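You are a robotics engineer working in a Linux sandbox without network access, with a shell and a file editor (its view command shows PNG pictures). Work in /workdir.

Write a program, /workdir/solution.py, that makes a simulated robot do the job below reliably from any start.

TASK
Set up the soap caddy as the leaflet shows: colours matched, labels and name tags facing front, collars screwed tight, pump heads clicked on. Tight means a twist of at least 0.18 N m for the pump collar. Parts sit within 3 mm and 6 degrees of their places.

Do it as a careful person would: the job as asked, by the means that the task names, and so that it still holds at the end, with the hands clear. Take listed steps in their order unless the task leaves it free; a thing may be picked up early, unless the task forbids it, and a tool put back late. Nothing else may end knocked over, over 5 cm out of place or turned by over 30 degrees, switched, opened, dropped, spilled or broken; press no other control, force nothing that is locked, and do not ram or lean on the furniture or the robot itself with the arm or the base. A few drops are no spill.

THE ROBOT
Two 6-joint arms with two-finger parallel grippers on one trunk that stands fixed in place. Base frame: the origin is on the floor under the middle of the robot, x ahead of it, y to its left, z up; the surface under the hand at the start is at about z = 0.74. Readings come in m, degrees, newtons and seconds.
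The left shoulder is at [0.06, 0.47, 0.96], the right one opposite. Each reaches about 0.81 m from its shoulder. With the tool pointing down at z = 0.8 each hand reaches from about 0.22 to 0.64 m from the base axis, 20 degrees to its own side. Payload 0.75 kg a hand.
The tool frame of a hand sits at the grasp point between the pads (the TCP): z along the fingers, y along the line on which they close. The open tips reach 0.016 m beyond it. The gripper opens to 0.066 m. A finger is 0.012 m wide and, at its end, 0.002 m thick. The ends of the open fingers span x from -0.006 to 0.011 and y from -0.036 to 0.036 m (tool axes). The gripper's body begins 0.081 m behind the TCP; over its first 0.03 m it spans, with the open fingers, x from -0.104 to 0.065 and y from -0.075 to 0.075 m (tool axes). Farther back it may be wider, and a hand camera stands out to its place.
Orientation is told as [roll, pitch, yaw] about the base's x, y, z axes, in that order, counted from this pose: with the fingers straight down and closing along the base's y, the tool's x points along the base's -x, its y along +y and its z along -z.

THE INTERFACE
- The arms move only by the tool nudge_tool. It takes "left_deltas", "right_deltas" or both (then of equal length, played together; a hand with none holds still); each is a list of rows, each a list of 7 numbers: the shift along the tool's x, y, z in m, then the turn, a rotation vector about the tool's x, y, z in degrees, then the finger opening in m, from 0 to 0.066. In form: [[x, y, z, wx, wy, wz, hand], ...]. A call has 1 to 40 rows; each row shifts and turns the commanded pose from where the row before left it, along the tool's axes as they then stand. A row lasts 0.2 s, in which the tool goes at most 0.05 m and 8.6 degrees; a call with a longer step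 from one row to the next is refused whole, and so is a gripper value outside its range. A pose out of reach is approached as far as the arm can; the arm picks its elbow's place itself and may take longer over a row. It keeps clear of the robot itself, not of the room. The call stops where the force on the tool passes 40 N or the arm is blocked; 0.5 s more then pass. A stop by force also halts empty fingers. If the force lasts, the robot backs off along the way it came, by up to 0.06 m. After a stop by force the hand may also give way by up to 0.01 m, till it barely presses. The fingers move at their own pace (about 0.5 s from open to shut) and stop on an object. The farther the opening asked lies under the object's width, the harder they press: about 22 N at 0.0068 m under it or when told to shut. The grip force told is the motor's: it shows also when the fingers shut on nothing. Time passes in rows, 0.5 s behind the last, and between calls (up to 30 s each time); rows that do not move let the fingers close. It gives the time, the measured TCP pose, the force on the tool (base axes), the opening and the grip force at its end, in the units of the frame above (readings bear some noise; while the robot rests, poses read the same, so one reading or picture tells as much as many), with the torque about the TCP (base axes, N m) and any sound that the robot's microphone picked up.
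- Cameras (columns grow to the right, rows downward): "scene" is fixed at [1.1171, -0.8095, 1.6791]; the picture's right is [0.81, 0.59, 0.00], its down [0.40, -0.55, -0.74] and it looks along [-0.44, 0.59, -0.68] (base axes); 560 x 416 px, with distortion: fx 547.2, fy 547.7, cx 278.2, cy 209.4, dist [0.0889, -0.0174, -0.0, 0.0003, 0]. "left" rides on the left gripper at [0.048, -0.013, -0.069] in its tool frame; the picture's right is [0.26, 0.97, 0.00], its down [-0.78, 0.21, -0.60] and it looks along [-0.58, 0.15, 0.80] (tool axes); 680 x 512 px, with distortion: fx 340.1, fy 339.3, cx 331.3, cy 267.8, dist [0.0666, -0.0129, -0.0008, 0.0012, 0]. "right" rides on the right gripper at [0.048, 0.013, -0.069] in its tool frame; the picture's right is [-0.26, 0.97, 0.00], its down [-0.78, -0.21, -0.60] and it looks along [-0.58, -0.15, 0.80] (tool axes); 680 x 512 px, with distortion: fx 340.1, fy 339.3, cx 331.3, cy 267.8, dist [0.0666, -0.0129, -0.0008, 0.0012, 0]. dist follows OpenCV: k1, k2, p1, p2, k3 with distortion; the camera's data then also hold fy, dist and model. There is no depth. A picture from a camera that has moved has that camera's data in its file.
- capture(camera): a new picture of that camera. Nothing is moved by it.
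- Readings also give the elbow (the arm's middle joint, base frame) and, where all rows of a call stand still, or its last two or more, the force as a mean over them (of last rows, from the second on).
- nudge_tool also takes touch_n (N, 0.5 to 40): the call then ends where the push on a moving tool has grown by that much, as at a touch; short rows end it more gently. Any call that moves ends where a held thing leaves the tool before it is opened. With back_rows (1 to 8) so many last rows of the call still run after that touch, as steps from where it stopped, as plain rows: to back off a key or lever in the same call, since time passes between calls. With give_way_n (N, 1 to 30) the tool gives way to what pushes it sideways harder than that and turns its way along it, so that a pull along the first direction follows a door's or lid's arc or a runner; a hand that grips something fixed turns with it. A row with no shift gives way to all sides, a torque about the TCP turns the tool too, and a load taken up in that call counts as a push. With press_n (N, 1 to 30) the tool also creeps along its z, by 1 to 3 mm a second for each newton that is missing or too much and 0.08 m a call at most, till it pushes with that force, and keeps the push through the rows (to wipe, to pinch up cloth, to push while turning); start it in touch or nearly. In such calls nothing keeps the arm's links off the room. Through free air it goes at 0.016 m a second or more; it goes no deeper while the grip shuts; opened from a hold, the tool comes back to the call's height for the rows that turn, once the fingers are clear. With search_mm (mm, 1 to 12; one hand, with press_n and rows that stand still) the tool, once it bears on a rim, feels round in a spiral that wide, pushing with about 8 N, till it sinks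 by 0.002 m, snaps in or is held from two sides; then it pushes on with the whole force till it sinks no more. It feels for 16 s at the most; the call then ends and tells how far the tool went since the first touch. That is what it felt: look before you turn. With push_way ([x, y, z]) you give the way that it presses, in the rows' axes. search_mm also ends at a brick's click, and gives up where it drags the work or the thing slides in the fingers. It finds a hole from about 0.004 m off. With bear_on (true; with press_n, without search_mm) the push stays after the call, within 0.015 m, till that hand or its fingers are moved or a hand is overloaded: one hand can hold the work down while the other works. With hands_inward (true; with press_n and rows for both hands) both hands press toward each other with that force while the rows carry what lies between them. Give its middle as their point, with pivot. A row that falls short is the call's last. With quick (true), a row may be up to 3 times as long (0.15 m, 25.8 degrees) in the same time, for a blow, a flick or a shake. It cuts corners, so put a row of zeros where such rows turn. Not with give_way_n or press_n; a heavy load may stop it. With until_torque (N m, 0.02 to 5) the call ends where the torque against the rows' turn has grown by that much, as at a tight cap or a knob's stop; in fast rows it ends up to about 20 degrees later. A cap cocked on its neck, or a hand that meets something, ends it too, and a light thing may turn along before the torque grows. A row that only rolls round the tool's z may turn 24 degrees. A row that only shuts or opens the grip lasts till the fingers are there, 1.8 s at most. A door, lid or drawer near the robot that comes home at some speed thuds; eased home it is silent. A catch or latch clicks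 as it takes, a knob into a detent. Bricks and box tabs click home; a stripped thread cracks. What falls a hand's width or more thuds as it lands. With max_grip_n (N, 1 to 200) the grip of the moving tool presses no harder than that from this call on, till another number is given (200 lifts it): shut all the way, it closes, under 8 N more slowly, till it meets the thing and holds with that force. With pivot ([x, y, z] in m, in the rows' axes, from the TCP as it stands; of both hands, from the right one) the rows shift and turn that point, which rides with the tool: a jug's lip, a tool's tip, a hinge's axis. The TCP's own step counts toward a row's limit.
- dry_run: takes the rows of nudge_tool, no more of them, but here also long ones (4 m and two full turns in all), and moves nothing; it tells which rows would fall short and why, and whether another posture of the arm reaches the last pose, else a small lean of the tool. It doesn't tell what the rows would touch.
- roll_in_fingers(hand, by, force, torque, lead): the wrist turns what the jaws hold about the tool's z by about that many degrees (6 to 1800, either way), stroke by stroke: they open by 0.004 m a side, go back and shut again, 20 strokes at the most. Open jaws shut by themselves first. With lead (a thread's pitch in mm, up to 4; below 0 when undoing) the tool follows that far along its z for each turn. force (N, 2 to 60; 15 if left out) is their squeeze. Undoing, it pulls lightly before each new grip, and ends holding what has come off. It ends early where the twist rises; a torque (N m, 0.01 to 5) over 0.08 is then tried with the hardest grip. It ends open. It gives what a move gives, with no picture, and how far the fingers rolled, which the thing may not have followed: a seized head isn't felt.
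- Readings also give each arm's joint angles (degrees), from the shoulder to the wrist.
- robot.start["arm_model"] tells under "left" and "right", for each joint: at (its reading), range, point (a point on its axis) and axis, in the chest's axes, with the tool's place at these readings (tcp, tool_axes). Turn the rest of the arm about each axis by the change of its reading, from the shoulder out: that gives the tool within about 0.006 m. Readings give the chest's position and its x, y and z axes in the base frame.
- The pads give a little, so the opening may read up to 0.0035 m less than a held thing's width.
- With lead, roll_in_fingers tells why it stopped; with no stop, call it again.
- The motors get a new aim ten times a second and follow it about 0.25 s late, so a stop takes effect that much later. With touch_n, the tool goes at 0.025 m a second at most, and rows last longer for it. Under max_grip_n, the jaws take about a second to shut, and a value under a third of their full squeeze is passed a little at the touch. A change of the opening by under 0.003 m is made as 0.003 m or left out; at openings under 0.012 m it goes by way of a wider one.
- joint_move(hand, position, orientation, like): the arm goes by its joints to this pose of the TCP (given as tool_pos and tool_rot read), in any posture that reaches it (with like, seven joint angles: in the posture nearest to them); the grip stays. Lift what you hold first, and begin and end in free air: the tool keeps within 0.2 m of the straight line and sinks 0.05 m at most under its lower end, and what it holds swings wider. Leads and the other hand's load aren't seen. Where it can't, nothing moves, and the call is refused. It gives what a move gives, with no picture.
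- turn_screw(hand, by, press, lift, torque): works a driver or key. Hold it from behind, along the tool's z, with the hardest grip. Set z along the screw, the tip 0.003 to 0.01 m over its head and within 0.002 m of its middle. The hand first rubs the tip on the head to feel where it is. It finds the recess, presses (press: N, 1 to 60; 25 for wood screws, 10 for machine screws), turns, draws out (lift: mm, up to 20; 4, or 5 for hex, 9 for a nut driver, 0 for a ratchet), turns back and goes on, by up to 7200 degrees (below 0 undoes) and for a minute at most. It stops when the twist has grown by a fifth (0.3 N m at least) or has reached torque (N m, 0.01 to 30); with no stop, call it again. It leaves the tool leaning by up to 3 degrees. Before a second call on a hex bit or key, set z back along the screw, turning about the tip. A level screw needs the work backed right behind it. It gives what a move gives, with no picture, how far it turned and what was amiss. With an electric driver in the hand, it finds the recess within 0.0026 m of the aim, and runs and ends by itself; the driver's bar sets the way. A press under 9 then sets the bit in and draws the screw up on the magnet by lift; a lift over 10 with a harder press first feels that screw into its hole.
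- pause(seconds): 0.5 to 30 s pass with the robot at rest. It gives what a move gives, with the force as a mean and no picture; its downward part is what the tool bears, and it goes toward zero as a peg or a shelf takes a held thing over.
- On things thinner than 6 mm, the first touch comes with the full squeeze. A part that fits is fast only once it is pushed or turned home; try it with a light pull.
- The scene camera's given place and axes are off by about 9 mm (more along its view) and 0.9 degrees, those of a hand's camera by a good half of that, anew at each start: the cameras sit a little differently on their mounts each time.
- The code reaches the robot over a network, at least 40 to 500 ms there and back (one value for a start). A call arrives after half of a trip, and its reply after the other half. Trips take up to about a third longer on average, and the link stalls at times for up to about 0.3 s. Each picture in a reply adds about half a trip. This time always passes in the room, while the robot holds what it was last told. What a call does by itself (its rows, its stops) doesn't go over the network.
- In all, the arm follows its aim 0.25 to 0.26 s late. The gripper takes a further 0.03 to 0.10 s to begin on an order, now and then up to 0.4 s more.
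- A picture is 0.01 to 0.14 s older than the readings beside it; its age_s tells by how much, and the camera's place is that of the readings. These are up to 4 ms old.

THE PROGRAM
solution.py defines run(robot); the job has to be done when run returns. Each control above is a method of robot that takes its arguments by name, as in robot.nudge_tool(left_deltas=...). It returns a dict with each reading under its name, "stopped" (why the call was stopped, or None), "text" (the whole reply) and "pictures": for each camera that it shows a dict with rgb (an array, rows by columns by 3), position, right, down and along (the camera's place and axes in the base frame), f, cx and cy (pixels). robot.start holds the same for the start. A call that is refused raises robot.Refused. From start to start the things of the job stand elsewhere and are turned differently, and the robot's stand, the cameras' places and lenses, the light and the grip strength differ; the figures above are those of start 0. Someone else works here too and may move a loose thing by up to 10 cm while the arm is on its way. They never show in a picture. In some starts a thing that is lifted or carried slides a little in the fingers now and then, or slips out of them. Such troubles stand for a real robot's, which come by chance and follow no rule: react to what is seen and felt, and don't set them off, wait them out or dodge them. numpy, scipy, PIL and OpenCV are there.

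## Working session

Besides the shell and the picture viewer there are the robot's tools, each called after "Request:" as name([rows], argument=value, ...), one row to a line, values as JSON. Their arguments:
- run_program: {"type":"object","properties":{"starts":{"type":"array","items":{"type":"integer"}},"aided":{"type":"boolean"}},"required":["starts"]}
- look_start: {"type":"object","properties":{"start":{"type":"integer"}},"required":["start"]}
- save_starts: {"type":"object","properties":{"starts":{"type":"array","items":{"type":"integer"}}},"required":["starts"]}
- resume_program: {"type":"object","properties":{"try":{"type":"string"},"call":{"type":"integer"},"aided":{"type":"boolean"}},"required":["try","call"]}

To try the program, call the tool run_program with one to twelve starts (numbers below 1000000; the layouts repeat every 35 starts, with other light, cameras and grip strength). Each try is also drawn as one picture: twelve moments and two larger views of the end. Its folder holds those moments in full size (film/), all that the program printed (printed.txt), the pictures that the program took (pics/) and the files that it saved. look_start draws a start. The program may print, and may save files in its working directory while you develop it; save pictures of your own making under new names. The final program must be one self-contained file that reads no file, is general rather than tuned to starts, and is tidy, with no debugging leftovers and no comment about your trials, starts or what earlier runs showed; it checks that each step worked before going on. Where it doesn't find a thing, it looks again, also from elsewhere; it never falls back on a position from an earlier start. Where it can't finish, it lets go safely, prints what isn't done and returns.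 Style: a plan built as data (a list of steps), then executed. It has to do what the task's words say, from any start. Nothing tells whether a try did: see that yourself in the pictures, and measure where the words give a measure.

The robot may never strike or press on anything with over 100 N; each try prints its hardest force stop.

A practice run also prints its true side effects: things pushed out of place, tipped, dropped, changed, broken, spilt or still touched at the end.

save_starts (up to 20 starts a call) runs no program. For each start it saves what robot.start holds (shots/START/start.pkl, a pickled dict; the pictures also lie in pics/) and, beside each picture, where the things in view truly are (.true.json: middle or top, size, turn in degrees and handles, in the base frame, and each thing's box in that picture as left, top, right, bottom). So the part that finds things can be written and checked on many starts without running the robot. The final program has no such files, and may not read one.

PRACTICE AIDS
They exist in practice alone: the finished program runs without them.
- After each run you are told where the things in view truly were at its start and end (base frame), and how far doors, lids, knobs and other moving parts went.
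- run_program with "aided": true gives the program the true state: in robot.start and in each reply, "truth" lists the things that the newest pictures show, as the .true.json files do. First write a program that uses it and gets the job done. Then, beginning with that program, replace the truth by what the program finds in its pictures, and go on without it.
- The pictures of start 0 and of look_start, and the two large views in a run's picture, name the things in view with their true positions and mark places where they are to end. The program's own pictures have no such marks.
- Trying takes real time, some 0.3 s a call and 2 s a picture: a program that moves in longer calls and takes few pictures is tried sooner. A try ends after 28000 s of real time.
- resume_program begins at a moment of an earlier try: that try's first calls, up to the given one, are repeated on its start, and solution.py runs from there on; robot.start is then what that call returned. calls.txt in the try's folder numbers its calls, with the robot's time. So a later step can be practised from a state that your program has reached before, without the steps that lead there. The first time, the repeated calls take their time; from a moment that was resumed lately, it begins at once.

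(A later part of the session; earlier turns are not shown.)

Request:
run_program(starts=[1012,1013,1015,1016,1017,1018,1019,1020,1021,1022,1023,1024])

```text
start 1012: the program ran to its end; ended at 2044 s after 1054 calls; force stops 0; side effects: none; picture: runs/078_start1012/film.png
truly, at the start (base frame, m): square pump bottle middle [0.481, -0.162, 0.803], turned 99.0 degrees; name tag middle [0.575, -0.076, 0.762], turned 91.0 degrees; dip tube pump middle [0.453, 0.345, 0.819], turned 91.0 degrees; lock clip middle [0.659, -0.246, 0.75], turned 91.0 degrees; square pump bottle middle [0.48, -0.077, 0.803], turned 85.0 degrees; name tag middle [0.577, -0.246, 0.762], turned 91.0 degrees; dip tube pump middle [0.453, 0.417, 0.819], turned 91.0 degrees; lock clip middle [0.658, -0.161, 0.75], turned 91.0 degrees; square pump bottle middle [0.482, -0.247, 0.803], turned 95.0 degrees; name tag middle [0.576, -0.161, 0.762], turned 91.0 degrees; dip tube pump middle [0.452, 0.489, 0.819], turned 91.0 degrees; lock clip middle [0.657, -0.076, 0.75], turned 91.0 degrees; pump collar middle [0.551, 0.333, 0.752], turned 91.0 degrees; press-on pump head middle [0.644, 0.338, 0.754], turned 106.0 degrees; pump collar middle [0.55, 0.418, 0.752], turned 91.0 degrees; press-on pump head middle [0.643, 0.417, 0.754], turned 81.0 degrees
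truly, at the end (base frame, m): square pump bottle middle [0.475, 0.018, 0.807], turned 93.0 degrees; name tag middle [0.521, 0.021, 0.778], turned 93.0 degrees; lock clip middle [0.482, 0.018, 0.878], turned 92.0 degrees; square pump bottle middle [0.472, 0.09, 0.807], turned 92.0 degrees; name tag middle [0.517, 0.093, 0.778], turned 93.0 degrees; dip tube pump middle [0.472, 0.09, 0.827], turned -28.0 degrees; lock clip middle [0.48, 0.091, 0.878], turned 93.0 degrees; square pump bottle middle [0.468, 0.162, 0.807], turned 92.0 degrees; name tag middle [0.514, 0.164, 0.778], turned 93.0 degrees; lock clip middle [0.475, 0.163, 0.878], turned 94.0 degrees; pump collar middle [0.475, 0.018, 0.864], turned 20.0 degrees; press-on pump head middle [0.488, 0.019, 0.896], turned 92.0 degrees; pump collar middle [0.472, 0.09, 0.864], turned 19.0 degrees; press-on pump head middle [0.486, 0.09, 0.896], turned 92.0 degrees; pump collar middle [0.468, 0.162, 0.864], turned -7.0 degrees; press-on pump head middle [0.482, 0.162, 0.896], turned 92.0 degrees

start 1013: the program ran to its end; ended at 2640 s after 1205 calls; force stops 0; side effects: none; picture: runs/078_start1013/film.png
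truly, at the start (base frame, m): square pump bottle middle [0.53, -0.255, 0.803], turned 98.0 degrees; name tag middle [0.625, -0.17, 0.762], turned 90.0 degrees; dip tube pump middle [0.508, 0.253, 0.819], turned 90.0 degrees; lock clip middle [0.707, -0.34, 0.75], turned 90.0 degrees; square pump bottle middle [0.53, -0.17, 0.803], turned 84.0 degrees; name tag middle [0.625, -0.34, 0.762], turned 90.0 degrees; dip tube pump middle [0.508, 0.325, 0.819], turned 90.0 degrees; lock clip middle [0.707, -0.255, 0.75], turned 90.0 degrees; square pump bottle middle [0.53, -0.34, 0.803], turned 94.0 degrees; name tag middle [0.625, -0.255, 0.762], turned 90.0 degrees; dip tube pump middle [0.508, 0.397, 0.819], turned 90.0 degrees; lock clip middle [0.707, -0.17, 0.75], turned 90.0 degrees; pump collar middle [0.605, 0.24, 0.752], turned 90.0 degrees; press-on pump head middle [0.698, 0.244, 0.754], turned 105.0 degrees; pump collar middle [0.605, 0.325, 0.752], turned 90.0 degrees; press-on pump head middle [0.698, 0.323, 0.754], turned 80.0 degrees
truly, at the end (base frame, m): square pump bottle middle [0.524, -0.042, 0.807], turned 92.0 degrees; name tag middle [0.569, -0.041, 0.778], turned 91.0 degrees; lock clip middle [0.531, -0.042, 0.878], turned 92.0 degrees; square pump bottle middle [0.521, 0.029, 0.807], turned 92.0 degrees; name tag middle [0.566, 0.031, 0.778], turned 91.0 degrees; lock clip middle [0.528, 0.03, 0.878], turned 92.0 degrees; square pump bottle middle [0.519, 0.102, 0.807], turned 92.0 degrees; name tag middle [0.564, 0.103, 0.778], turned 92.0 degrees; dip tube pump middle [0.519, 0.101, 0.827], turned 119.0 degrees; lock clip middle [0.526, 0.102, 0.878], turned 94.0 degrees; pump collar middle [0.524, -0.042, 0.864], turned -97.0 degrees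; press-on pump head middle [0.538, -0.042, 0.896], turned 90.0 degrees; pump collar middle [0.521, 0.029, 0.864], turned -40.0 degrees; press-on pump head middle [0.534, 0.03, 0.896], turned 92.0 degrees; pump collar middle [0.519, 0.102, 0.864], turned -10.0 degrees; press-on pump head middle [0.533, 0.101, 0.896], turned 91.0 degrees

start 1015: the program ran to its end; ended at 2067 s after 1092 calls; force stops 0; side effects: none; picture: runs/078_start1015/film.png
truly, at the start (base frame, m): square pump bottle middle [0.48, -0.305, 0.803], turned 98.0 degrees; name tag middle [0.575, -0.22, 0.762], turned 90.0 degrees; dip tube pump middle [0.458, 0.203, 0.819], turned 90.0 degrees; lock clip middle [0.657, -0.39, 0.75], turned 90.0 degrees; square pump bottle middle [0.48, -0.22, 0.803], turned 84.0 degrees; name tag middle [0.575, -0.39, 0.762], turned 90.0 degrees; dip tube pump middle [0.458, 0.275, 0.819], turned 90.0 degrees; lock clip middle [0.657, -0.305, 0.75], turned 90.0 degrees; square pump bottle middle [0.48, -0.39, 0.803], turned 94.0 degrees; name tag middle [0.575, -0.305, 0.762], turned 90.0 degrees; dip tube pump middle [0.458, 0.347, 0.819], turned 90.0 degrees; lock clip middle [0.657, -0.22, 0.75], turned 90.0 degrees; pump collar middle [0.555, 0.19, 0.752], turned 90.0 degrees; press-on pump head middle [0.648, 0.193, 0.754], turned 105.0 degrees; pump collar middle [0.555, 0.275, 0.752], turned 90.0 degrees; press-on pump head middle [0.631, 0.281, 0.754], turned 82.0 degrees
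truly, at the end (base frame, m): square pump bottle middle [0.462, -0.088, 0.807], turned 88.0 degrees; name tag middle [0.507, -0.09, 0.778], turned 87.0 degrees; dip tube pump middle [0.462, -0.088, 0.827], turned 2.0 degrees; lock clip middle [0.469, -0.088, 0.878], turned 89.0 degrees; square pump bottle middle [0.465, -0.017, 0.807], turned 88.0 degrees; name tag middle [0.51, -0.018, 0.778], turned 88.0 degrees; dip tube pump middle [0.465, -0.016, 0.827], turned 135.0 degrees; lock clip middle [0.472, -0.016, 0.878], turned 92.0 degrees; square pump bottle middle [0.467, 0.055, 0.807], turned 87.0 degrees; name tag middle [0.512, 0.054, 0.778], turned 88.0 degrees; lock clip middle [0.475, 0.055, 0.878], turned 88.0 degrees; pump collar middle [0.462, -0.088, 0.864], turned -52.0 degrees; press-on pump head middle [0.475, -0.088, 0.896], turned 89.0 degrees; pump collar middle [0.465, -0.017, 0.864], turned -42.0 degrees; press-on pump head middle [0.478, -0.017, 0.898], turned 85.0 degrees; pump collar middle [0.467, 0.055, 0.864], turned 45.0 degrees

start 1016: the program ran to its end; ended at 2026 s after 972 calls; force stops 0; side effects: none; picture: runs/078_start1016/film.png
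truly, at the start (base frame, m): square pump bottle middle [0.428, -0.161, 0.803], turned 98.0 degrees; name tag middle [0.523, -0.076, 0.762], turned 90.0 degrees; dip tube pump middle [0.402, 0.346, 0.819], turned 90.0 degrees; lock clip middle [0.606, -0.245, 0.75], turned 90.0 degrees; square pump bottle middle [0.428, -0.076, 0.803], turned 84.0 degrees; name tag middle [0.524, -0.246, 0.762], turned 90.0 degrees; dip tube pump middle [0.402, 0.418, 0.819], turned 90.0 degrees; lock clip middle [0.605, -0.16, 0.75], turned 90.0 degrees; square pump bottle middle [0.429, -0.246, 0.803], turned 94.0 degrees; name tag middle [0.523, -0.161, 0.762], turned 90.0 degrees; dip tube pump middle [0.401, 0.49, 0.819], turned 90.0 degrees; lock clip middle [0.605, -0.075, 0.75], turned 90.0 degrees; pump collar middle [0.499, 0.334, 0.752], turned 90.0 degrees; press-on pump head middle [0.592, 0.339, 0.754], turned 105.0 degrees; pump collar middle [0.499, 0.419, 0.752], turned 90.0 degrees; press-on pump head middle [0.574, 0.42, 0.754], turned -119.0 degrees
truly, at the end (base frame, m): square pump bottle middle [0.437, 0.032, 0.807], turned 93.0 degrees; name tag middle [0.482, 0.033, 0.778], turned 93.0 degrees; dip tube pump middle [0.437, 0.031, 0.827], turned -20.0 degrees; lock clip middle [0.56, 0.116, 0.746], turned -20.0 degrees; square pump bottle middle [0.433, 0.104, 0.807], turned 93.0 degrees; name tag middle [0.478, 0.106, 0.778], turned 93.0 degrees; lock clip middle [0.441, 0.103, 0.878], turned 91.0 degrees; square pump bottle middle [0.43, 0.175, 0.807], turned 93.0 degrees; name tag middle [0.475, 0.178, 0.778], turned 93.0 degrees; lock clip middle [0.437, 0.175, 0.878], turned 94.0 degrees; pump collar middle [0.437, 0.032, 0.864], turned 81.0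 degrees; press-on pump head middle [0.45, 0.032, 0.896], turned 92.0 degrees; pump collar middle [0.433, 0.104, 0.864], turned 80.0 degrees; press-on pump head middle [0.447, 0.104, 0.896], turned 92.0 degrees; pump collar middle [0.43, 0.175, 0.864], turned -161.0 degrees; press-on pump head middle [0.443, 0.176, 0.896], turned 92.0 degrees
Could not see that the teal lock clip is still on: the clip is out of its place.

start 1017: the program ran to its end; ended at 1942 s after 1030 calls; force stops 0; side effects: none; picture: runs/078_start1017/film.png
truly, at the start (base frame, m): square pump bottle middle [0.43, -0.155, 0.803], turned 98.0 degrees; name tag middle [0.525, -0.07, 0.762], turned 90.0 degrees; dip tube pump middle [0.408, 0.353, 0.819], turned 90.0 degrees; lock clip middle [0.607, -0.24, 0.75], turned 90.0 degrees; square pump bottle middle [0.43, -0.07, 0.803], turned 84.0 degrees; name tag middle [0.525, -0.24, 0.762], turned 90.0 degrees; dip tube pump middle [0.408, 0.425, 0.819], turned 90.0 degrees; lock clip middle [0.607, -0.155, 0.75], turned 90.0 degrees; square pump bottle middle [0.43, -0.24, 0.803], turned 94.0 degrees; name tag middle [0.525, -0.155, 0.762], turned 90.0 degrees; dip tube pump middle [0.408, 0.497, 0.819], turned 90.0 degrees; lock clip middle [0.607, -0.07, 0.75], turned 90.0 degrees; pump collar middle [0.505, 0.34, 0.752], turned 90.0 degrees; press-on pump head middle [0.598, 0.344, 0.754], turned 105.0 degrees; pump collar middle [0.505, 0.425, 0.752], turned 90.0 degrees; press-on pump head middle [0.598, 0.423, 0.754], turned 80.0 degrees
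truly, at the end (base frame, m): square pump bottle middle [0.419, 0.029, 0.807], turned 90.0 degrees; name tag middle [0.464, 0.029, 0.778], turned 90.0 degrees; dip tube pump middle [0.419, 0.029, 0.827], turned -90.0 degrees; lock clip middle [0.427, 0.029, 0.878], turned 91.0 degrees; square pump bottle middle [0.419, 0.101, 0.807], turned 89.0 degrees; name tag middle [0.464, 0.1, 0.778], turned 91.0 degrees; dip tube pump middle [0.419, 0.101, 0.827], turned -151.0 degrees; lock clip middle [0.427, 0.101, 0.878], turned 91.0 degrees; square pump bottle middle [0.419, 0.172, 0.807], turned 90.0 degrees; name tag middle [0.463, 0.173, 0.778], turned 90.0 degrees; lock clip middle [0.426, 0.172, 0.878], turned 90.0 degrees; pump collar middle [0.419, 0.029, 0.864], turned 24.0 degrees; press-on pump head middle [0.433, 0.029, 0.896], turned 90.0 degrees; pump collar middle [0.419, 0.101, 0.864], turned 18.0 degrees; press-on pump head middle [0.433, 0.1, 0.896], turned 87.0 degrees; pump collar middle [0.419, 0.172, 0.864], turned -132.0 degrees

start 1018: the program ran to its end; ended at 1857 s after 913 calls; force stops 0; side effects: none; picture: runs/078_start1018/film.png
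truly, at the start (base frame, m): square pump bottle middle [0.443, -0.204, 0.803], turned 101.0 degrees; name tag middle [0.534, -0.115, 0.762], turned 93.0 degrees; dip tube pump middle [0.397, 0.303, 0.819], turned 93.0 degrees; lock clip middle [0.624, -0.281, 0.75], turned 93.0 degrees; square pump bottle middle [0.439, -0.119, 0.803], turned 87.0 degrees; name tag middle [0.542, -0.284, 0.762], turned 93.0 degrees; dip tube pump middle [0.394, 0.374, 0.819], turned 93.0 degrees; lock clip middle [0.62, -0.196, 0.75], turned 93.0 degrees; square pump bottle middle [0.447, -0.289, 0.803], turned 97.0 degrees; name tag middle [0.538, -0.199, 0.762], turned 93.0 degrees; dip tube pump middle [0.39, 0.446, 0.819], turned 93.0 degrees; lock clip middle [0.616, -0.111, 0.75], turned 93.0 degrees; pump collar middle [0.495, 0.294, 0.752], turned 93.0 degrees; press-on pump head middle [0.588, 0.302, 0.754], turned 108.0 degrees; pump collar middle [0.491, 0.379, 0.752], turned 93.0 degrees; press-on pump head middle [0.584, 0.381, 0.754], turned 83.0 degrees
truly, at the end (base frame, m): square pump bottle middle [0.424, -0.019, 0.807], turned 94.0 degrees; name tag middle [0.468, -0.017, 0.778], turned 93.0 degrees; lock clip middle [0.43, -0.019, 0.878], turned 95.0 degrees; square pump bottle middle [0.419, 0.052, 0.807], turned 94.0 degrees; name tag middle [0.464, 0.055, 0.778], turned 93.0 degrees; lock clip middle [0.425, 0.052, 0.878], turned 96.0 degrees; square pump bottle middle [0.415, 0.124, 0.807], turned 94.0 degrees; name tag middle [0.459, 0.127, 0.778], turned 94.0 degrees; lock clip middle [0.422, 0.124, 0.878], turned 93.0 degrees; pump collar middle [0.424, -0.019, 0.864], turned 77.0 degrees; press-on pump head middle [0.437, -0.019, 0.896], turned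 91.0 degrees; pump collar middle [0.419, 0.052, 0.864], turned 24.0 degrees; press-on pump head middle [0.432, 0.053, 0.896], turned 97.0 degrees; pump collar middle [0.415, 0.124, 0.864], turned -159.0 degrees; press-on pump head middle [0.428, 0.125, 0.896], turned 93.0 degrees; yellow pyjama top middle [0.527, -0.454, 0.775], its own corners (two of the hem, then the upper outer ends) [[0.599, -0.456, 0.742], [0.541, -0.457, 0.741], [0.486, -0.365, 0.744], [0.59, -0.517, 0.741]], the middle of its top edge [0.428, -0.434, 0.742], 19% lying open

start 1019: the program ran to its end; ended at 1926 s after 957 calls; force stops 0; side effects: none; picture: runs/078_start1019/film.png
truly, at the start (base frame, m): square pump bottle middle [0.439, -0.16, 0.803], turned 99.0 degrees; name tag middle [0.532, -0.073, 0.762], turned 91.0 degrees; dip tube pump middle [0.407, 0.348, 0.819], turned 91.0 degrees; lock clip middle [0.617, -0.242, 0.75], turned 91.0 degrees; square pump bottle middle [0.437, -0.075, 0.803], turned 85.0 degrees; name tag middle [0.536, -0.243, 0.762], turned 91.0 degrees; dip tube pump middle [0.406, 0.42, 0.819], turned 91.0 degrees; lock clip middle [0.616, -0.157, 0.75], turned 91.0 degrees; square pump bottle middle [0.44, -0.245, 0.803], turned 95.0 degrees; name tag middle [0.534, -0.158, 0.762], turned 91.0 degrees; dip tube pump middle [0.405, 0.492, 0.819], turned 91.0 degrees; lock clip middle [0.614, -0.072, 0.75], turned 91.0 degrees; pump collar middle [0.505, 0.337, 0.752], turned 91.0 degrees; press-on pump head middle [0.598, 0.342, 0.754], turned 106.0 degrees; pump collar middle [0.519, 0.409, 0.752], turned -110.0 degrees; press-on pump head middle [0.596, 0.421, 0.754], turned 81.0 degrees
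truly, at the end (base frame, m): square pump bottle middle [0.428, 0.02, 0.807], turned 94.0 degrees; name tag middle [0.474, 0.022, 0.778], turned 94.0 degrees; lock clip middle [0.436, 0.02, 0.878], turned 96.0 degrees; square pump bottle middle [0.424, 0.091, 0.807], turned 94.0 degrees; name tag middle [0.469, 0.095, 0.778], turned 94.0 degrees; dip tube pump middle [0.424, 0.092, 0.827], turned -148.0 degrees; lock clip middle [0.431, 0.091, 0.878], turned 93.0 degrees; square pump bottle middle [0.42, 0.163, 0.807], turned 93.0 degrees; name tag middle [0.464, 0.166, 0.778], turned 93.0 degrees; lock clip middle [0.427, 0.164, 0.878], turned 94.0 degrees; pump collar middle [0.428, 0.02, 0.864], turned 82.0 degrees; press-on pump head middle [0.442, 0.02, 0.896], turned 93.0 degrees; pump collar middle [0.424, 0.091, 0.864], turned -120.0 degrees; press-on pump head middle [0.438, 0.092, 0.896], turned 92.0 degrees; pump collar middle [0.42, 0.163, 0.864], turned -161.0 degrees; press-on pump head middle [0.434, 0.164, 0.896], turned 92.0 degrees

start 1020: the program ran to its end; ended at 1700 s after 942 calls; force stops 0; side effects: none; picture: runs/078_start1020/film.png
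truly, at the start (base frame, m): square pump bottle middle [0.434, -0.351, 0.803], turned 99.0 degrees; name tag middle [0.528, -0.265, 0.762], turned 91.0 degrees; dip tube pump middle [0.405, 0.156, 0.819], turned 91.0 degrees; lock clip middle [0.612, -0.434, 0.75], turned 91.0 degrees; square pump bottle middle [0.433, -0.266, 0.803], turned 85.0 degrees; name tag middle [0.53, -0.435, 0.762], turned 91.0 degrees; dip tube pump middle [0.404, 0.228, 0.819], turned 91.0 degrees; lock clip middle [0.611, -0.349, 0.75], turned 91.0 degrees; square pump bottle middle [0.435, -0.436, 0.803], turned 95.0 degrees; name tag middle [0.529, -0.35, 0.762], turned 91.0 degrees; dip tube pump middle [0.404, 0.3, 0.819], turned 91.0 degrees; lock clip middle [0.61, -0.264, 0.75], turned 91.0 degrees; pump collar middle [0.503, 0.144, 0.752], turned 91.0 degrees; press-on pump head middle [0.596, 0.149, 0.754], turned 106.0 degrees; pump collar middle [0.501, 0.229, 0.752], turned 91.0 degrees; press-on pump head middle [0.595, 0.228, 0.754], turned 81.0 degrees
truly, at the end (base frame, m): square pump bottle middle [0.427, -0.097, 0.807], turned 88.0 degrees; name tag middle [0.472, -0.097, 0.778], turned 89.0 degrees; lock clip middle [0.435, -0.096, 0.878], turned 90.0 degrees; square pump bottle middle [0.428, -0.025, 0.807], turned 90.0 degrees; name tag middle [0.473, -0.026, 0.778], turned 88.0 degrees; lock clip middle [0.435, -0.026, 0.878], turned 89.0 degrees; square pump bottle middle [0.429, 0.047, 0.807], turned 89.0 degrees; name tag middle [0.475, 0.046, 0.778], turned 89.0 degrees; dip tube pump middle [0.429, 0.047, 0.827], turned -59.0 degrees; lock clip middle [0.436, 0.047, 0.878], turned 90.0 degrees; pump collar middle [0.427, -0.097, 0.864], turned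 -44.0 degrees; press-on pump head middle [0.44, -0.097, 0.896], turned 88.0 degrees; pump collar middle [0.428, -0.025, 0.864], turned 49.0 degrees; press-on pump head middle [0.441, -0.026, 0.896], turned 89.0 degrees; pump collar middle [0.429, 0.047, 0.864], turned 79.0 degrees; press-on pump head middle [0.443, 0.047, 0.896], turned 89.0 degrees

start 1021: the program ran to its end; ended at 1971 s after 987 calls; force stops 0; side effects: none; picture: runs/078_start1021/film.png
truly, at the start (base frame, m): square pump bottle middle [0.496, -0.266, 0.803], turned 101.0 degrees; name tag middle [0.587, -0.176, 0.762], turned 93.0 degrees; dip tube pump middle [0.45, 0.24, 0.819], turned 93.0 degrees; lock clip middle [0.677, -0.342, 0.75], turned 93.0 degrees; square pump bottle middle [0.492, -0.181, 0.803], turned 87.0 degrees; name tag middle [0.595, -0.346, 0.762], turned 93.0 degrees; dip tube pump middle [0.446, 0.312, 0.819], turned 93.0 degrees; lock clip middle [0.673, -0.258, 0.75], turned 93.0 degrees; square pump bottle middle [0.5, -0.351, 0.803], turned 97.0 degrees; name tag middle [0.591, -0.261, 0.762], turned 93.0 degrees; dip tube pump middle [0.443, 0.384, 0.819], turned 93.0 degrees; lock clip middle [0.669, -0.173, 0.75], turned 93.0 degrees; pump collar middle [0.547, 0.232, 0.752], turned 93.0 degrees; press-on pump head middle [0.64, 0.24, 0.754], turned 108.0 degrees; pump collar middle [0.543, 0.317, 0.752], turned 93.0 degrees; press-on pump head middle [0.637, 0.319, 0.754], turned 83.0 degrees
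truly, at the end (base frame, m): square pump bottle middle [0.472, -0.071, 0.807], turned 93.0 degrees; name tag middle [0.517, -0.069, 0.778], turned 92.0 degrees; dip tube pump middle [0.472, -0.071, 0.827], turned 153.0 degrees; lock clip middle [0.48, -0.071, 0.878], turned 97.0 degrees; square pump bottle middle [0.469, 0.001, 0.807], turned 92.0 degrees; name tag middle [0.514, 0.002, 0.778], turned 92.0 degrees; dip tube pump middle [0.469, 0.001, 0.827], turned 154.0 degrees; lock clip middle [0.476, 0.002, 0.878], turned 92.0 degrees; square pump bottle middle [0.466, 0.073, 0.807], turned 91.0 degrees; name tag middle [0.511, 0.074, 0.778], turned 92.0 degrees; lock clip middle [0.474, 0.073, 0.878], turned 92.0 degrees; pump collar middle [0.472, -0.071, 0.864], turned -36.0 degrees; press-on pump head middle [0.485, -0.071, 0.896], turned 91.0 degrees; pump collar middle [0.469, 0.001, 0.864], turned -10.0 degrees; press-on pump head middle [0.483, 0.002, 0.896], turned 91.0 degrees; pump collar middle [0.466, 0.073, 0.864], turned 21.0 degrees

start 1022: the program ran to its end; ended at 1671 s after 835 calls; force stops 0; side effects: none; picture: runs/078_start1022/film.png
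truly, at the start (base frame, m): square pump bottle middle [0.429, -0.317, 0.803], turned 98.0 degrees; name tag middle [0.524, -0.232, 0.762], turned 90.0 degrees; dip tube pump middle [0.41, 0.191, 0.819], turned 90.0 degrees; lock clip middle [0.605, -0.403, 0.75], turned 90.0 degrees; square pump bottle middle [0.429, -0.232, 0.803], turned 84.0 degrees; name tag middle [0.523, -0.402, 0.762], turned 90.0 degrees; dip tube pump middle [0.41, 0.263, 0.819], turned 90.0 degrees; lock clip middle [0.606, -0.318, 0.75], turned 90.0 degrees; square pump bottle middle [0.428, -0.402, 0.803], turned 94.0 degrees; name tag middle [0.524, -0.317, 0.762], turned 90.0 degrees; dip tube pump middle [0.411, 0.335, 0.819], turned 90.0 degrees; lock clip middle [0.606, -0.233, 0.75], turned 90.0 degrees; pump collar middle [0.507, 0.178, 0.752], turned 90.0 degrees; press-on pump head middle [0.6, 0.181, 0.754], turned 105.0 degrees; pump collar middle [0.507, 0.263, 0.752], turned 90.0 degrees; press-on pump head middle [0.601, 0.26, 0.754], turned 80.0 degrees
truly, at the end (base frame, m): square pump bottle middle [0.418, -0.101, 0.807], turned 90.0 degrees; name tag middle [0.463, -0.101, 0.778], turned 90.0 degrees; lock clip middle [0.427, -0.101, 0.878], turned 90.0 degrees; square pump bottle middle [0.418, -0.029, 0.807], turned 89.0 degrees; name tag middle [0.462, -0.03, 0.778], turned 90.0 degrees; lock clip middle [0.425, -0.029, 0.878], turned 87.0 degrees; square pump bottle middle [0.418, 0.043, 0.807], turned 90.0 degrees; name tag middle [0.463, 0.042, 0.778], turned 90.0 degrees; lock clip middle [0.425, 0.042, 0.878], turned 88.0 degrees; pump collar middle [0.418, -0.101, 0.864], turned -72.0 degrees; press-on pump head middle [0.431, -0.101, 0.896], turned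 88.0 degrees; pump collar middle [0.418, -0.029, 0.864], turned 21.0 degrees; press-on pump head middle [0.431, -0.029, 0.896], turned 90.0 degrees; pump collar middle [0.418, 0.042, 0.864], turned 18.0 degrees; press-on pump head middle [0.432, 0.043, 0.896], turned 91.0 degrees; yellow pyjama top middle [0.527, -0.554, 0.775], its own corners (two of the hem, then the upper outer ends) [[0.599, -0.556, 0.742], [0.54, -0.557, 0.741], [0.486, -0.465, 0.744], [0.59, -0.617, 0.741]], the middle of its top edge [0.428, -0.534, 0.742], 19% lying open

start 1023: the program ran to its end; ended at 2655 s after 1152 calls; force stops 0; side effects: none; picture: runs/078_start1023/film.png
truly, at the start (base frame, m): square pump bottle middle [0.531, -0.251, 0.803], turned 98.0 degrees; name tag middle [0.626, -0.165, 0.762], turned 90.0 degrees; dip tube pump middle [0.505, 0.257, 0.819], turned 90.0 degrees; lock clip middle [0.709, -0.334, 0.75], turned 90.0 degrees; square pump bottle middle [0.531, -0.166, 0.803], turned 84.0 degrees; name tag middle [0.627, -0.335, 0.762], turned 90.0 degrees; dip tube pump middle [0.505, 0.329, 0.819], turned 90.0 degrees; lock clip middle [0.709, -0.249, 0.75], turned 90.0 degrees; square pump bottle middle [0.532, -0.336, 0.803], turned 94.0 degrees; name tag middle [0.627, -0.25, 0.762], turned 90.0 degrees; dip tube pump middle [0.504, 0.401, 0.819], turned 90.0 degrees; lock clip middle [0.708, -0.164, 0.75], turned 90.0 degrees; pump collar middle [0.603, 0.245, 0.752], turned 90.0 degrees; press-on pump head middle [0.696, 0.249, 0.754], turned 105.0 degrees; pump collar middle [0.62, 0.35, 0.752], turned 63.0 degrees; press-on pump head middle [0.695, 0.328, 0.754], turned 80.0 degrees
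truly, at the end (base frame, m): square pump bottle middle [0.519, -0.03, 0.807], turned 91.0 degrees; name tag middle [0.565, -0.03, 0.778], turned 91.0 degrees; lock clip middle [0.526, -0.03, 0.878], turned 91.0 degrees; square pump bottle middle [0.518, 0.041, 0.807], turned 91.0 degrees; name tag middle [0.563, 0.042, 0.778], turned 92.0 degrees; dip tube pump middle [0.518, 0.041, 0.827], turned 149.0 degrees; lock clip middle [0.524, 0.041, 0.878], turned 91.0 degrees; square pump bottle middle [0.516, 0.114, 0.807], turned 91.0 degrees; name tag middle [0.562, 0.114, 0.778], turned 91.0 degrees; dip tube pump middle [0.517, 0.114, 0.827], turned -57.0 degrees; lock clip middle [0.523, 0.114, 0.878], turned 90.0 degrees; pump collar middle [0.519, -0.03, 0.864], turned -42.0 degrees; press-on pump head middle [0.533, -0.03, 0.896], turned 91.0 degrees; pump collar middle [0.518, 0.041, 0.864], turned -89.0 degrees; press-on pump head middle [0.531, 0.041, 0.896], turned 90.0 degrees; pump collar middle [0.516, 0.114, 0.864], turned 145.0 degrees

start 1024: the program ran to its end; ended at 1836 s after 915 calls; force stops 0; side effects: none; picture: runs/078_start1024/film.png
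truly, at the start (base frame, m): square pump bottle middle [0.439, -0.205, 0.803], turned 97.0 degrees; name tag middle [0.535, -0.121, 0.762], turned 89.0 degrees; dip tube pump middle [0.422, 0.303, 0.819], turned 89.0 degrees; lock clip middle [0.615, -0.292, 0.75], turned 89.0 degrees; square pump bottle middle [0.44, -0.12, 0.803], turned 83.0 degrees; name tag middle [0.533, -0.291, 0.762], turned 89.0 degrees; dip tube pump middle [0.423, 0.375, 0.819], turned 89.0 degrees; lock clip middle [0.616, -0.207, 0.75], turned 89.0 degrees; square pump bottle middle [0.438, -0.29, 0.803], turned 93.0 degrees; name tag middle [0.534, -0.206, 0.762], turned 89.0 degrees; dip tube pump middle [0.424, 0.447, 0.819], turned 89.0 degrees; lock clip middle [0.617, -0.122, 0.75], turned 89.0 degrees; pump collar middle [0.519, 0.289, 0.752], turned 89.0 degrees; press-on pump head middle [0.612, 0.292, 0.754], turned 104.0 degrees; pump collar middle [0.52, 0.374, 0.752], turned 89.0 degrees; press-on pump head middle [0.596, 0.394, 0.754], turned 133.0 degrees
truly, at the end (base frame, m): square pump bottle middle [0.435, -0.024, 0.807], turned 91.0 degrees; name tag middle [0.48, -0.023, 0.778], turned 91.0 degrees; lock clip middle [0.442, -0.024, 0.878], turned 94.0 degrees; square pump bottle middle [0.433, 0.048, 0.807], turned 92.0 degrees; name tag middle [0.478, 0.049, 0.778], turned 92.0 degrees; lock clip middle [0.44, 0.048, 0.878], turned 93.0 degrees; square pump bottle middle [0.431, 0.12, 0.807], turned 92.0 degrees; name tag middle [0.476, 0.121, 0.778], turned 92.0 degrees; lock clip middle [0.437, 0.12, 0.878], turned 89.0 degrees; pump collar middle [0.435, -0.024, 0.864], turned 79.0 degrees; press-on pump head middle [0.448, -0.024, 0.896], turned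 90.0 degrees; pump collar middle [0.433, 0.048, 0.864], turned 24.0 degrees; press-on pump head middle [0.447, 0.048, 0.896], turned 92.0 degrees; pump collar middle [0.431, 0.12, 0.864], turned 48.0 degrees; press-on pump head middle [0.444, 0.12, 0.896], turned 90.0 degrees; yellow pyjama top middle [0.527, -0.454, 0.775], its own corners (two of the hem, then the upper outer ends) [[0.599, -0.456, 0.742], [0.541, -0.457, 0.741], [0.486, -0.365, 0.744], [0.59, -0.517, 0.741]], the middle of its top edge [0.428, -0.434, 0.742], 19% lying open
```

```bash
cd /workdir; ls runs/078_start1015 runs/078_start1015/film; cat runs/078_start1015/printed.txt; tail -5 runs/078_start1015/calls.txt; grep -c . runs/078_start1015/calls.txt; cat tmp/pm.py; ls runs/078_start1015/pics | wc -l
```

```text
runs/078_start1015:
calls.txt
film
film.png
pics
printed.txt
solution.py

runs/078_start1015/film:
00_0s.png
01_97s.png
02_188s.png
03_265s.png
04_364s.png
05_518s.png
06_644s.png
07_892s.png
08_1242s.png
09_1532s.png
10_1789s.png
11_2067s.png
1088 2056.1 s joint_move
1089 2057.0 s joint_move
1090 2058.3 s nudge_tool
1091 2061.9 s nudge_tool
1092 2067.3 s nudge_tool
1092
import sys,glob,cv2,numpy as np,os
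run=sys.argv[1]; fs=sorted(glob.glob(f'/workdir/runs/{run}/pics/*.png'),key=lambda f:int(os.path.basename(f).split('_')[0]))
a,b=int(sys.argv[2]),int(sys.argv[3]); st=int(sys.argv[4]) if len(sys.argv)>4 else 1
fs=fs[a:b or None:st]; ims=[]
for f in fs:
    im=cv2.resize(cv2.imread(f),(400,301),interpolation=cv2.INTER_AREA); cv2.putText(im,os.path.basename(f)[:-4],(5,20),0,.6,(0,255,255),2); ims.append(im)
while len(ims)%4: ims.append(np.zeros_like(ims[0]))
cv2.imwrite('/workdir/tmp/a.png',np.vstack([np.hstack(ims[i:i+4]) for i in range(0,len(ims),4)]))
710
```

View /workdir/runs/078_start1015/film.png

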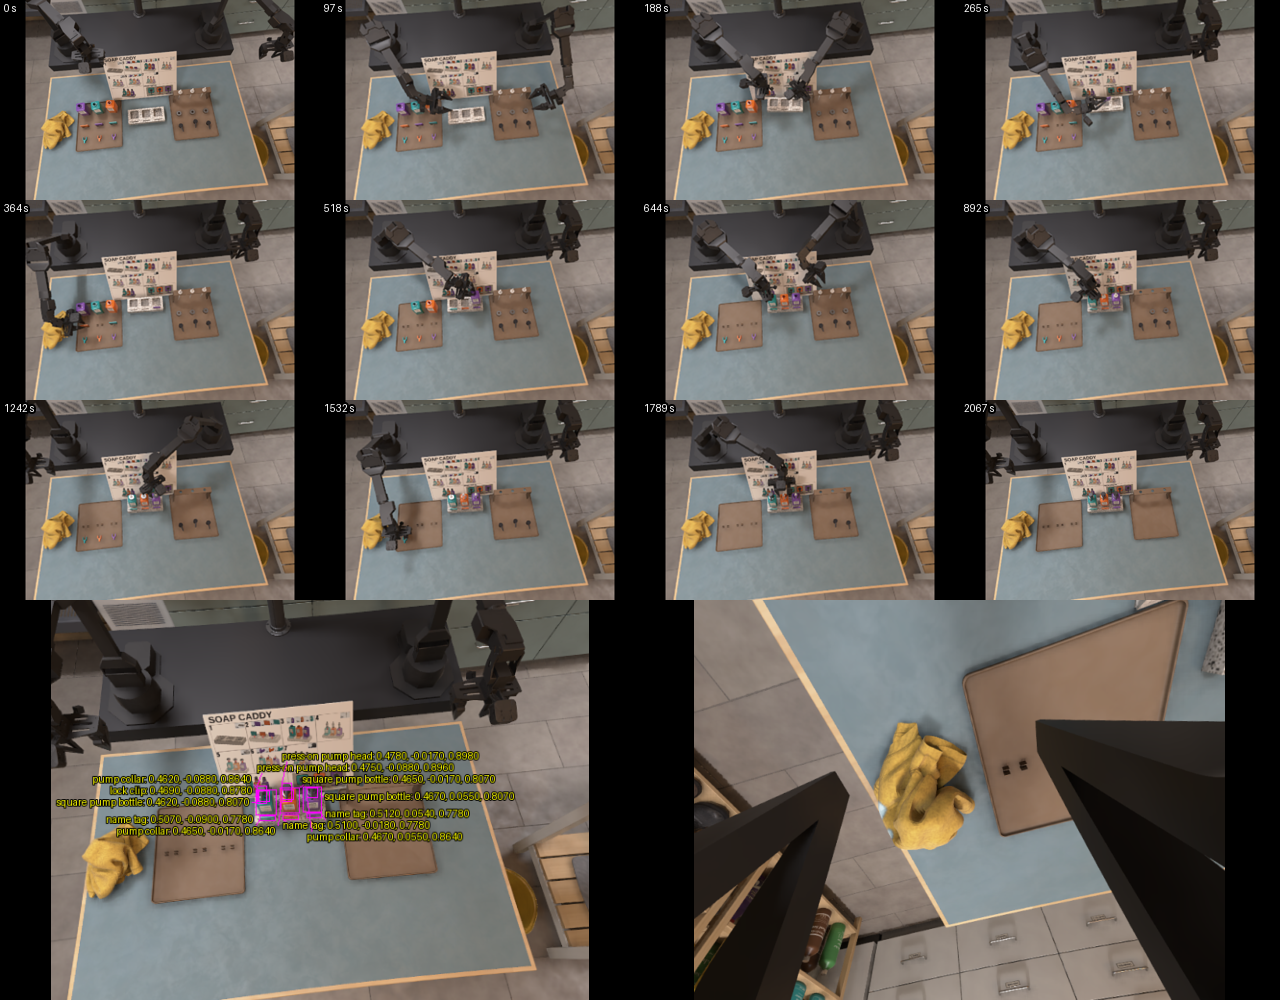

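```bash
cd /workdir; awk 'NR>=880{printf "%s:%s:%s ", $1,$2,substr($4,1,1)} END{print ""}' runs/078_start1015/calls.txt; ls runs/078_start1015/pics/*.png | sed 's|.*/||' | sort -n | tail -90 | tr '\n' ' '; python3 tmp/pm.py 078_start1015 -16 0
```

```text
880:1735.5:n 881:1735.6:c 882:1741.7:n 883:1745.2:n 884:1745.4:c 885:1745.7:c 886:1748.6:n 887:1748.8:c 888:1749.3:c 889:1751.0:n 890:1752.7:n 891:1753.5:j 892:1754.5:j 893:1755.3:j 894:1756.3:j 895:1756.4:c 896:1756.7:c 897:1759.2:n 898:1760.1:j 899:1760.2:c 900:1760.5:c 901:1763.0:n 902:1763.9:j 903:1764.1:c 904:1764.4:c 905:1766.7:j 906:1767.8:n 907:1769.7:n 908:1769.8:c 909:1775.7:n 910:1779.4:n 911:1779.5:c 912:1783.3:n 913:1783.5:c 914:1785.4:n 915:1785.5:c 916:1787.7:n 917:1788.8:n 918:1790.1:n 919:1790.2:c 920:1791.9:n 921:1797.5:n 922:1798.9:n 923:1799.8:j 924:1800.0:c 925:1800.2:c 926:1802.9:n 927:1803.8:j 928:1804.0:c 929:1804.2:c 930:1807.0:n 931:1807.9:j 932:1808.1:c 933:1808.3:c 934:1811.3:n 935:1812.2:j 936:1812.4:c 937:1812.6:c 938:1815.3:j 939:1816.4:n 940:1818.5:n 941:1818.6:c 942:1820.0:j 943:1821.3:n 944:1822.2:j 945:1827.7:n 946:1830.0:n 947:1830.1:c 948:1833.2:n 949:1833.3:c 950:1835.2:n 951:1835.4:c 952:1837.5:n 953:1837.7:c 954:1839.4:n 955:1844.9:n 956:1846.2:n 957:1847.3:n 958:1848.5:n 959:1849.4:j 960:1849.6:c 961:1849.8:c 962:1853.0:n 963:1853.9:j 964:1854.1:c 965:1854.3:c 966:1857.0:j 967:1858.1:n 968:1860.1:n 969:1860.3:c 970:1861.7:j 971:1862.9:n 972:1863.8:j 973:1869.3:n 974:1871.6:n 975:1871.8:c 976:1877.1:n 977:1881.0:n 978:1881.2:c 979:1883.0:n 980:1883.3:c 981:1885.0:n 982:1885.2:c 983:1886.4:n 984:1888.1:n 985:1889.7:n 986:1889.9:c 987:1894.6:n 988:1898.3:n 989:1898.5:c 990:1898.8:c 991:1901.9:n 992:1902.1:c 993:1903.0:c 994:1904.8:n 995:1906.1:n 996:1907.7:n 997:1908.6:j 998:1909.5:j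 999:1910.4:j 1000:1911.3:j 1001:1911.5:c 1002:1911.7:c 1003:1914.4:n 1004:1915.3:j 1005:1915.5:c 1006:1915.7:c 1007:1918.4:n 1008:1919.3:j 1009:1919.5:c 1010:1919.8:c 1011:1922.1:j 1012:1923.2:n 1013:1925.0:n 1014:1925.2:c 1015:1929.6:n 1016:1932.7:n 1017:1932.9:c 1018:1934.6:n 1019:1938.5:n 1020:1938.7:c 1021:1940.3:n 1022:1940.4:c 1023:1942.3:n 1024:1942.5:c 1025:1943.7:n 1026:1945.4:n 1027:1946.6:n 1028:1946.8:c 1029:1950.9:n 1030:1955.2:n 1031:1955.4:c 1032:1955.7:c 1033:1959.1:n 1034:1959.3:c 1035:1960.4:c 1036:1962.2:n 1037:1964.1:n 1038:1965.0:j 1039:1965.9:j 1040:1966.8:j 1041:1967.7:j 1042:1967.9:c 1043:1968.1:c 1044:1971.1:n 1045:1972.0:j 1046:1972.1:c 1047:1972.4:c 1048:1975.0:n 1049:1975.9:j 1050:1976.1:c 1051:1976.3:c 1052:1978.6:j 1053:1979.5:n 1054:1981.4:n 1055:1981.5:c 1056:1986.7:n 1057:1990.7:n 1058:1990.8:c 1059:1992.4:n 1060:1995.1:n 1061:1995.3:c 1062:2000.3:n 1063:2004.4:n 1064:2004.6:c 1065:2008.7:n 1066:2008.8:c 1067:2013.8:n 1068:2013.9:c 1069:2019.3:n 1070:2023.0:n 1071:2023.2:c 1072:2026.4:n 1073:2027.7:n 1074:2029.0:n 1075:2029.1:c 1076:2031.2:n 1077:2032.1:n 1078:2033.4:n 1079:2034.8:n 1080:2035.9:n 1081:2037.8:n 1082:2043.0:n 1083:2043.2:c 1084:2048.6:n 1085:2048.7:c 1086:2054.6:n 1087:2054.7:c 1088:2056.1:j 1089:2057.0:j 1090:2058.3:n 1091:2061.9:n 1092:2067.3:n 
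886_left.png 888_left.png 889_right.png 891_left.png 897_left.png 905_left.png 907_left.png 910_left.png 914_left.png 916_left.png 922_left.png 925_left.png 927_left.png 929_left.png 933_left.png 936_right.png 937_left.png 939_left.png 940_right.png 947_right.png 948_left.png 951_right.png 952_left.png 955_right.png 956_left.png 960_left.png 963_right.png 965_right.png 967_right.png 972_right.png 977_left.png 978_right.png 981_left.png 982_right.png 985_left.png 986_right.png 989_left.png 990_right.png 994_right.png 1000_right.png 1002_right.png 1004_right.png 1006_right.png 1013_left.png 1014_right.png 1017_left.png 1018_right.png 1022_right.png 1028_right.png 1031_left.png 1034_left.png 1036_left.png 1040_left.png 1043_right.png 1044_left.png 1046_left.png 1047_right.png 1055_right.png 1056_left.png 1059_right.png 1060_left.png 1063_right.png 1064_left.png 1068_left.png 1071_left.png 1074_left.png 1076_left.png 1078_left.png 1082_left.png 1085_right.png 1086_left.png 1088_left.png 1089_right.png 1096_right.png 1097_left.png 1100_right.png 1101_left.png 1104_right.png 1105_left.png 1109_left.png 1113_right.png 1116_right.png 1119_left.png 1121_left.png 1123_right.png 1126_left.png 1130_left.png 1138_right.png 1140_right.png 1142_right.png 
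```

View /workdir/tmp/a.png

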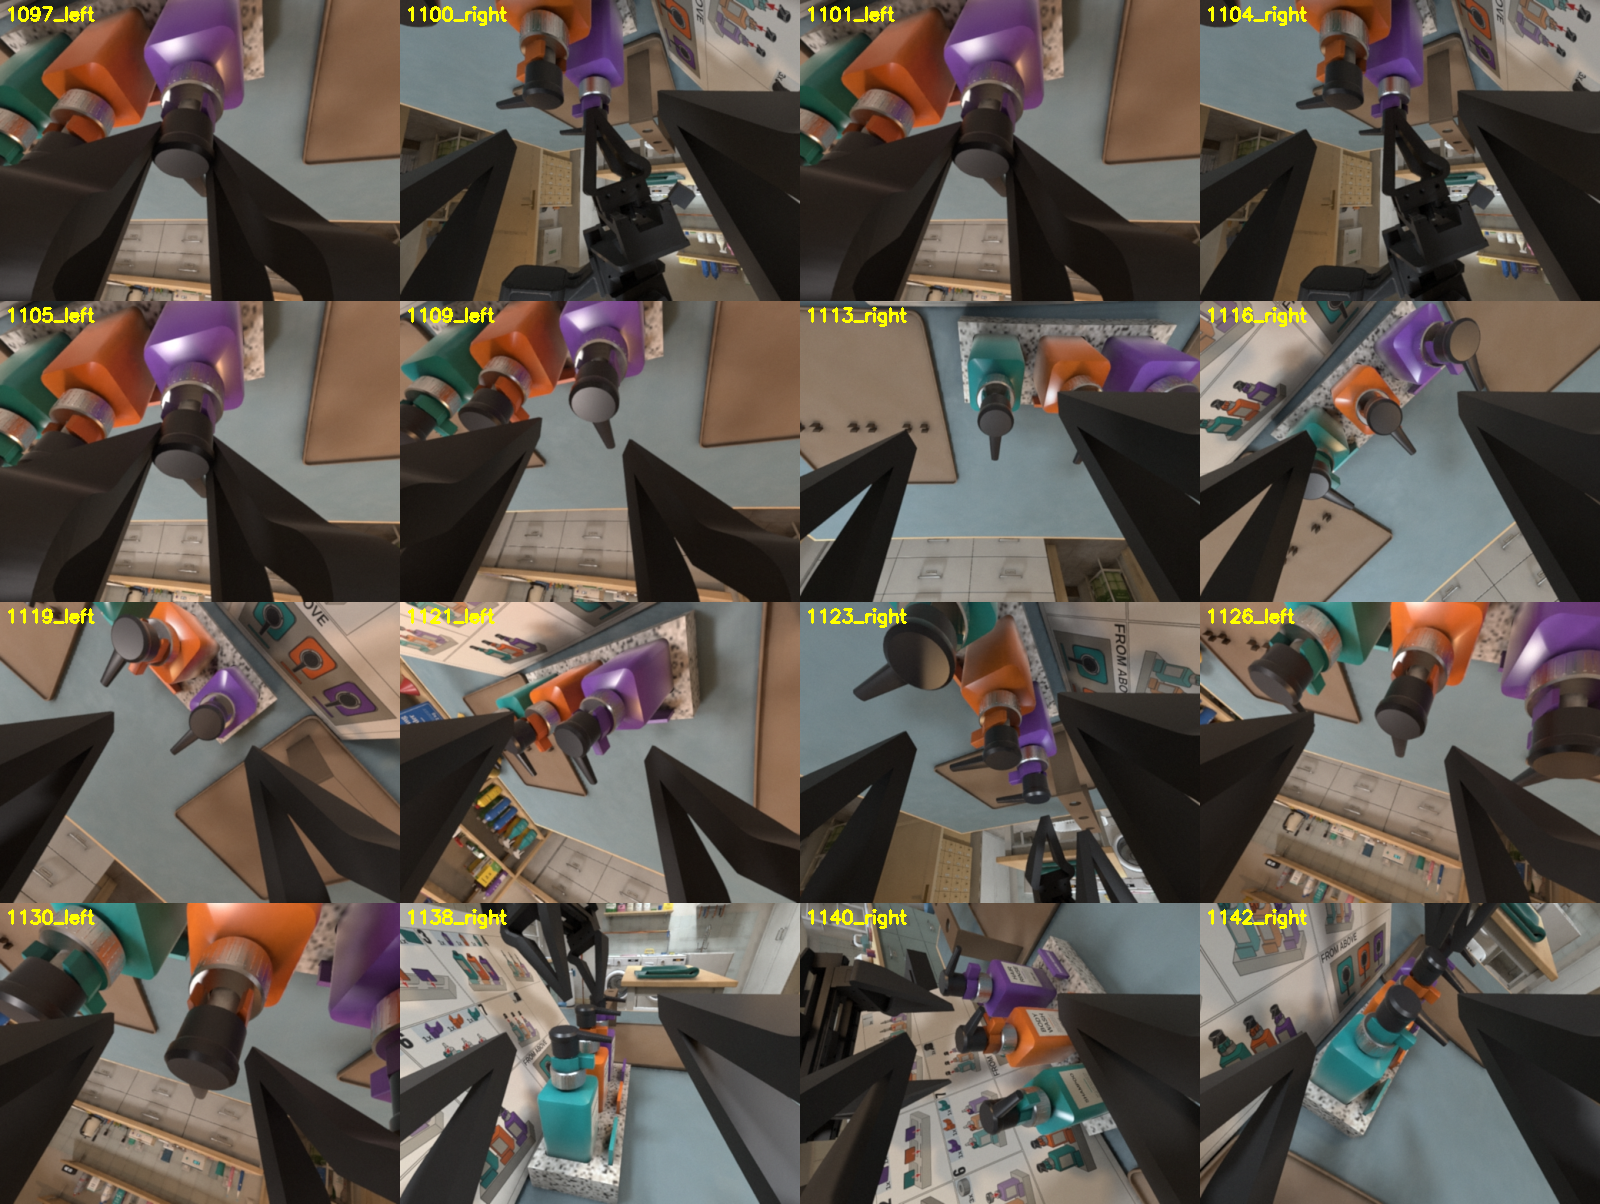

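```bash
cd /workdir; awk 'NR>=740{printf "%s:%s:%s ", $1,$2,substr($4,1,1)} END{print ""}' runs/078_start1016/calls.txt; ls runs/078_start1016/pics/*.png | sed 's|.*/||;s|.png||' | sort -n | tail -90 | tr '\n' ' '; python3 tmp/pm.py 078_start1016 -72 -52
```

```text
740:1625.7:n 741:1626.7:j 742:1627.0:c 743:1627.4:c 744:1629.8:n 745:1630.8:j 746:1631.0:c 747:1631.5:c 748:1633.4:j 749:1634.6:n 750:1636.8:n 751:1637.0:c 752:1642.6:n 753:1648.0:n 754:1648.3:c 755:1650.0:n 756:1650.3:c 757:1652.1:n 758:1652.4:c 759:1653.9:n 760:1655.7:n 761:1657.3:n 762:1657.6:c 763:1661.5:n 764:1667.9:n 765:1668.2:c 766:1668.6:c 767:1671.3:n 768:1671.5:c 769:1672.2:c 770:1674.3:n 771:1675.7:n 772:1676.9:n 773:1678.7:n 774:1680.1:n 775:1681.5:n 776:1682.8:n 777:1683.8:j 778:1684.1:c 779:1684.5:c 780:1687.0:n 781:1688.0:j 782:1688.3:c 783:1688.7:c 784:1690.8:j 785:1692.1:n 786:1694.1:n 787:1694.3:c 788:1701.7:n 789:1710.0:n 790:1710.3:c 791:1712.0:n 792:1712.3:c 793:1714.1:n 794:1714.3:c 795:1715.7:n 796:1717.3:n 797:1718.8:n 798:1719.1:c 799:1723.2:n 800:1728.0:n 801:1728.2:c 802:1728.6:c 803:1731.3:n 804:1731.5:c 805:1732.1:c 806:1734.1:n 807:1735.3:n 808:1736.7:n 809:1738.5:n 810:1739.8:n 811:1741.2:n 812:1742.6:n 813:1743.6:j 814:1743.9:c 815:1744.3:c 816:1746.5:n 817:1747.5:j 818:1747.8:c 819:1748.2:c 820:1750.3:j 821:1751.9:n 822:1753.9:n 823:1754.2:c 824:1759.7:n 825:1764.3:n 826:1764.6:c 827:1766.3:n 828:1770.7:n 829:1771.0:c 830:1772.8:n 831:1773.1:c 832:1774.9:n 833:1776.3:n 834:1777.5:n 835:1777.8:c 836:1779.2:n 837:1781.0:n 838:1782.4:n 839:1782.6:c 840:1786.9:n 841:1791.1:n 842:1791.4:c 843:1791.8:c 844:1794.7:n 845:1795.0:c 846:1795.7:c 847:1797.5:n 848:1799.3:n 849:1800.3:j 850:1801.3:j 851:1802.3:j 852:1803.3:j 853:1803.6:c 854:1804.0:c 855:1806.2:j 856:1807.4:n 857:1809.4:n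 858:1809.7:c 859:1814.5:n 860:1816.1:n 861:1816.4:c 862:1818.4:n 863:1823.0:n 864:1823.3:c 865:1825.2:n 866:1825.4:c 867:1827.5:n 868:1828.9:n 869:1830.3:n 870:1830.5:c 871:1831.9:n 872:1833.3:n 873:1834.7:n 874:1835.0:c 875:1841.7:n 876:1847.5:n 877:1847.8:c 878:1848.2:c 879:1852.0:n 880:1852.3:c 881:1853.5:c 882:1855.7:n 883:1857.0:n 884:1858.4:n 885:1860.4:n 886:1861.4:j 887:1862.4:j 888:1863.4:j 889:1864.5:j 890:1864.7:c 891:1865.1:c 892:1868.2:j 893:1869.3:n 894:1871.3:n 895:1871.6:c 896:1878.5:n 897:1883.8:n 898:1884.1:c 899:1886.1:n 900:1891.3:n 901:1891.5:c 902:1893.4:n 903:1893.6:c 904:1895.4:n 905:1896.8:n 906:1898.0:n 907:1898.3:c 908:1900.2:n 909:1901.9:n 910:1903.1:n 911:1903.4:c 912:1907.9:n 913:1913.2:n 914:1913.4:c 915:1913.9:c 916:1916.8:n 917:1917.0:c 918:1917.8:c 919:1919.7:n 920:1921.5:n 921:1922.5:j 922:1923.4:j 923:1924.4:j 924:1925.5:j 925:1925.8:c 926:1926.2:c 927:1928.7:n 928:1929.7:j 929:1930.0:c 930:1930.4:c 931:1932.8:n 932:1933.8:j 933:1934.0:c 934:1934.4:c 935:1936.8:j 936:1938.0:n 937:1940.0:n 938:1940.4:c 939:1946.6:n 940:1949.6:n 941:1949.9:c 942:1951.6:n 943:1953.2:n 944:1953.5:c 945:1955.5:n 946:1957.1:n 947:1957.4:c 948:1961.5:n 949:1961.7:c 950:1967.6:n 951:1967.8:c 952:1970.8:n 953:1971.1:c 954:1978.5:n 955:1978.8:c 956:1986.6:n 957:1986.9:c 958:1989.7:n 959:1989.9:c 960:1992.5:n 961:1992.7:c 962:1998.0:n 963:1998.2:c 964:2005.6:j 965:2006.6:j 966:2008.0:n 967:2014.8:n 968:2021.8:n 969:2022.8:j 970:2023.8:j 971:2025.0:n 972:2026.2:n 
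768_right 770_right 774_right 778_right 781_left 782_right 784_right 785_left 793_left 794_right 797_left 798_right 802_right 805_left 807_left 809_left 813_left 816_right 817_left 819_left 820_right 829_right 830_left 833_right 834_left 838_left 841_right 843_right 846_right 850_right 853_left 854_right 856_right 857_left 866_left 867_right 870_left 871_right 875_right 878_left 881_left 883_left 887_left 891_left 894_right 895_left 897_left 898_right 905_right 906_left 911_left 914_left 917_left 919_left 923_left 927_left 930_right 931_left 933_left 934_right 943_right 944_left 948_left 951_left 954_left 956_left 960_left 965_left 968_right 969_left 971_left 972_right 979_right 980_left 983_right 984_left 987_right 988_left 992_left 995_left 998_left 1001_left 1003_left 1005_left 1007_left 1009_left 1011_right 1013_left 1015_left 1017_left 
```

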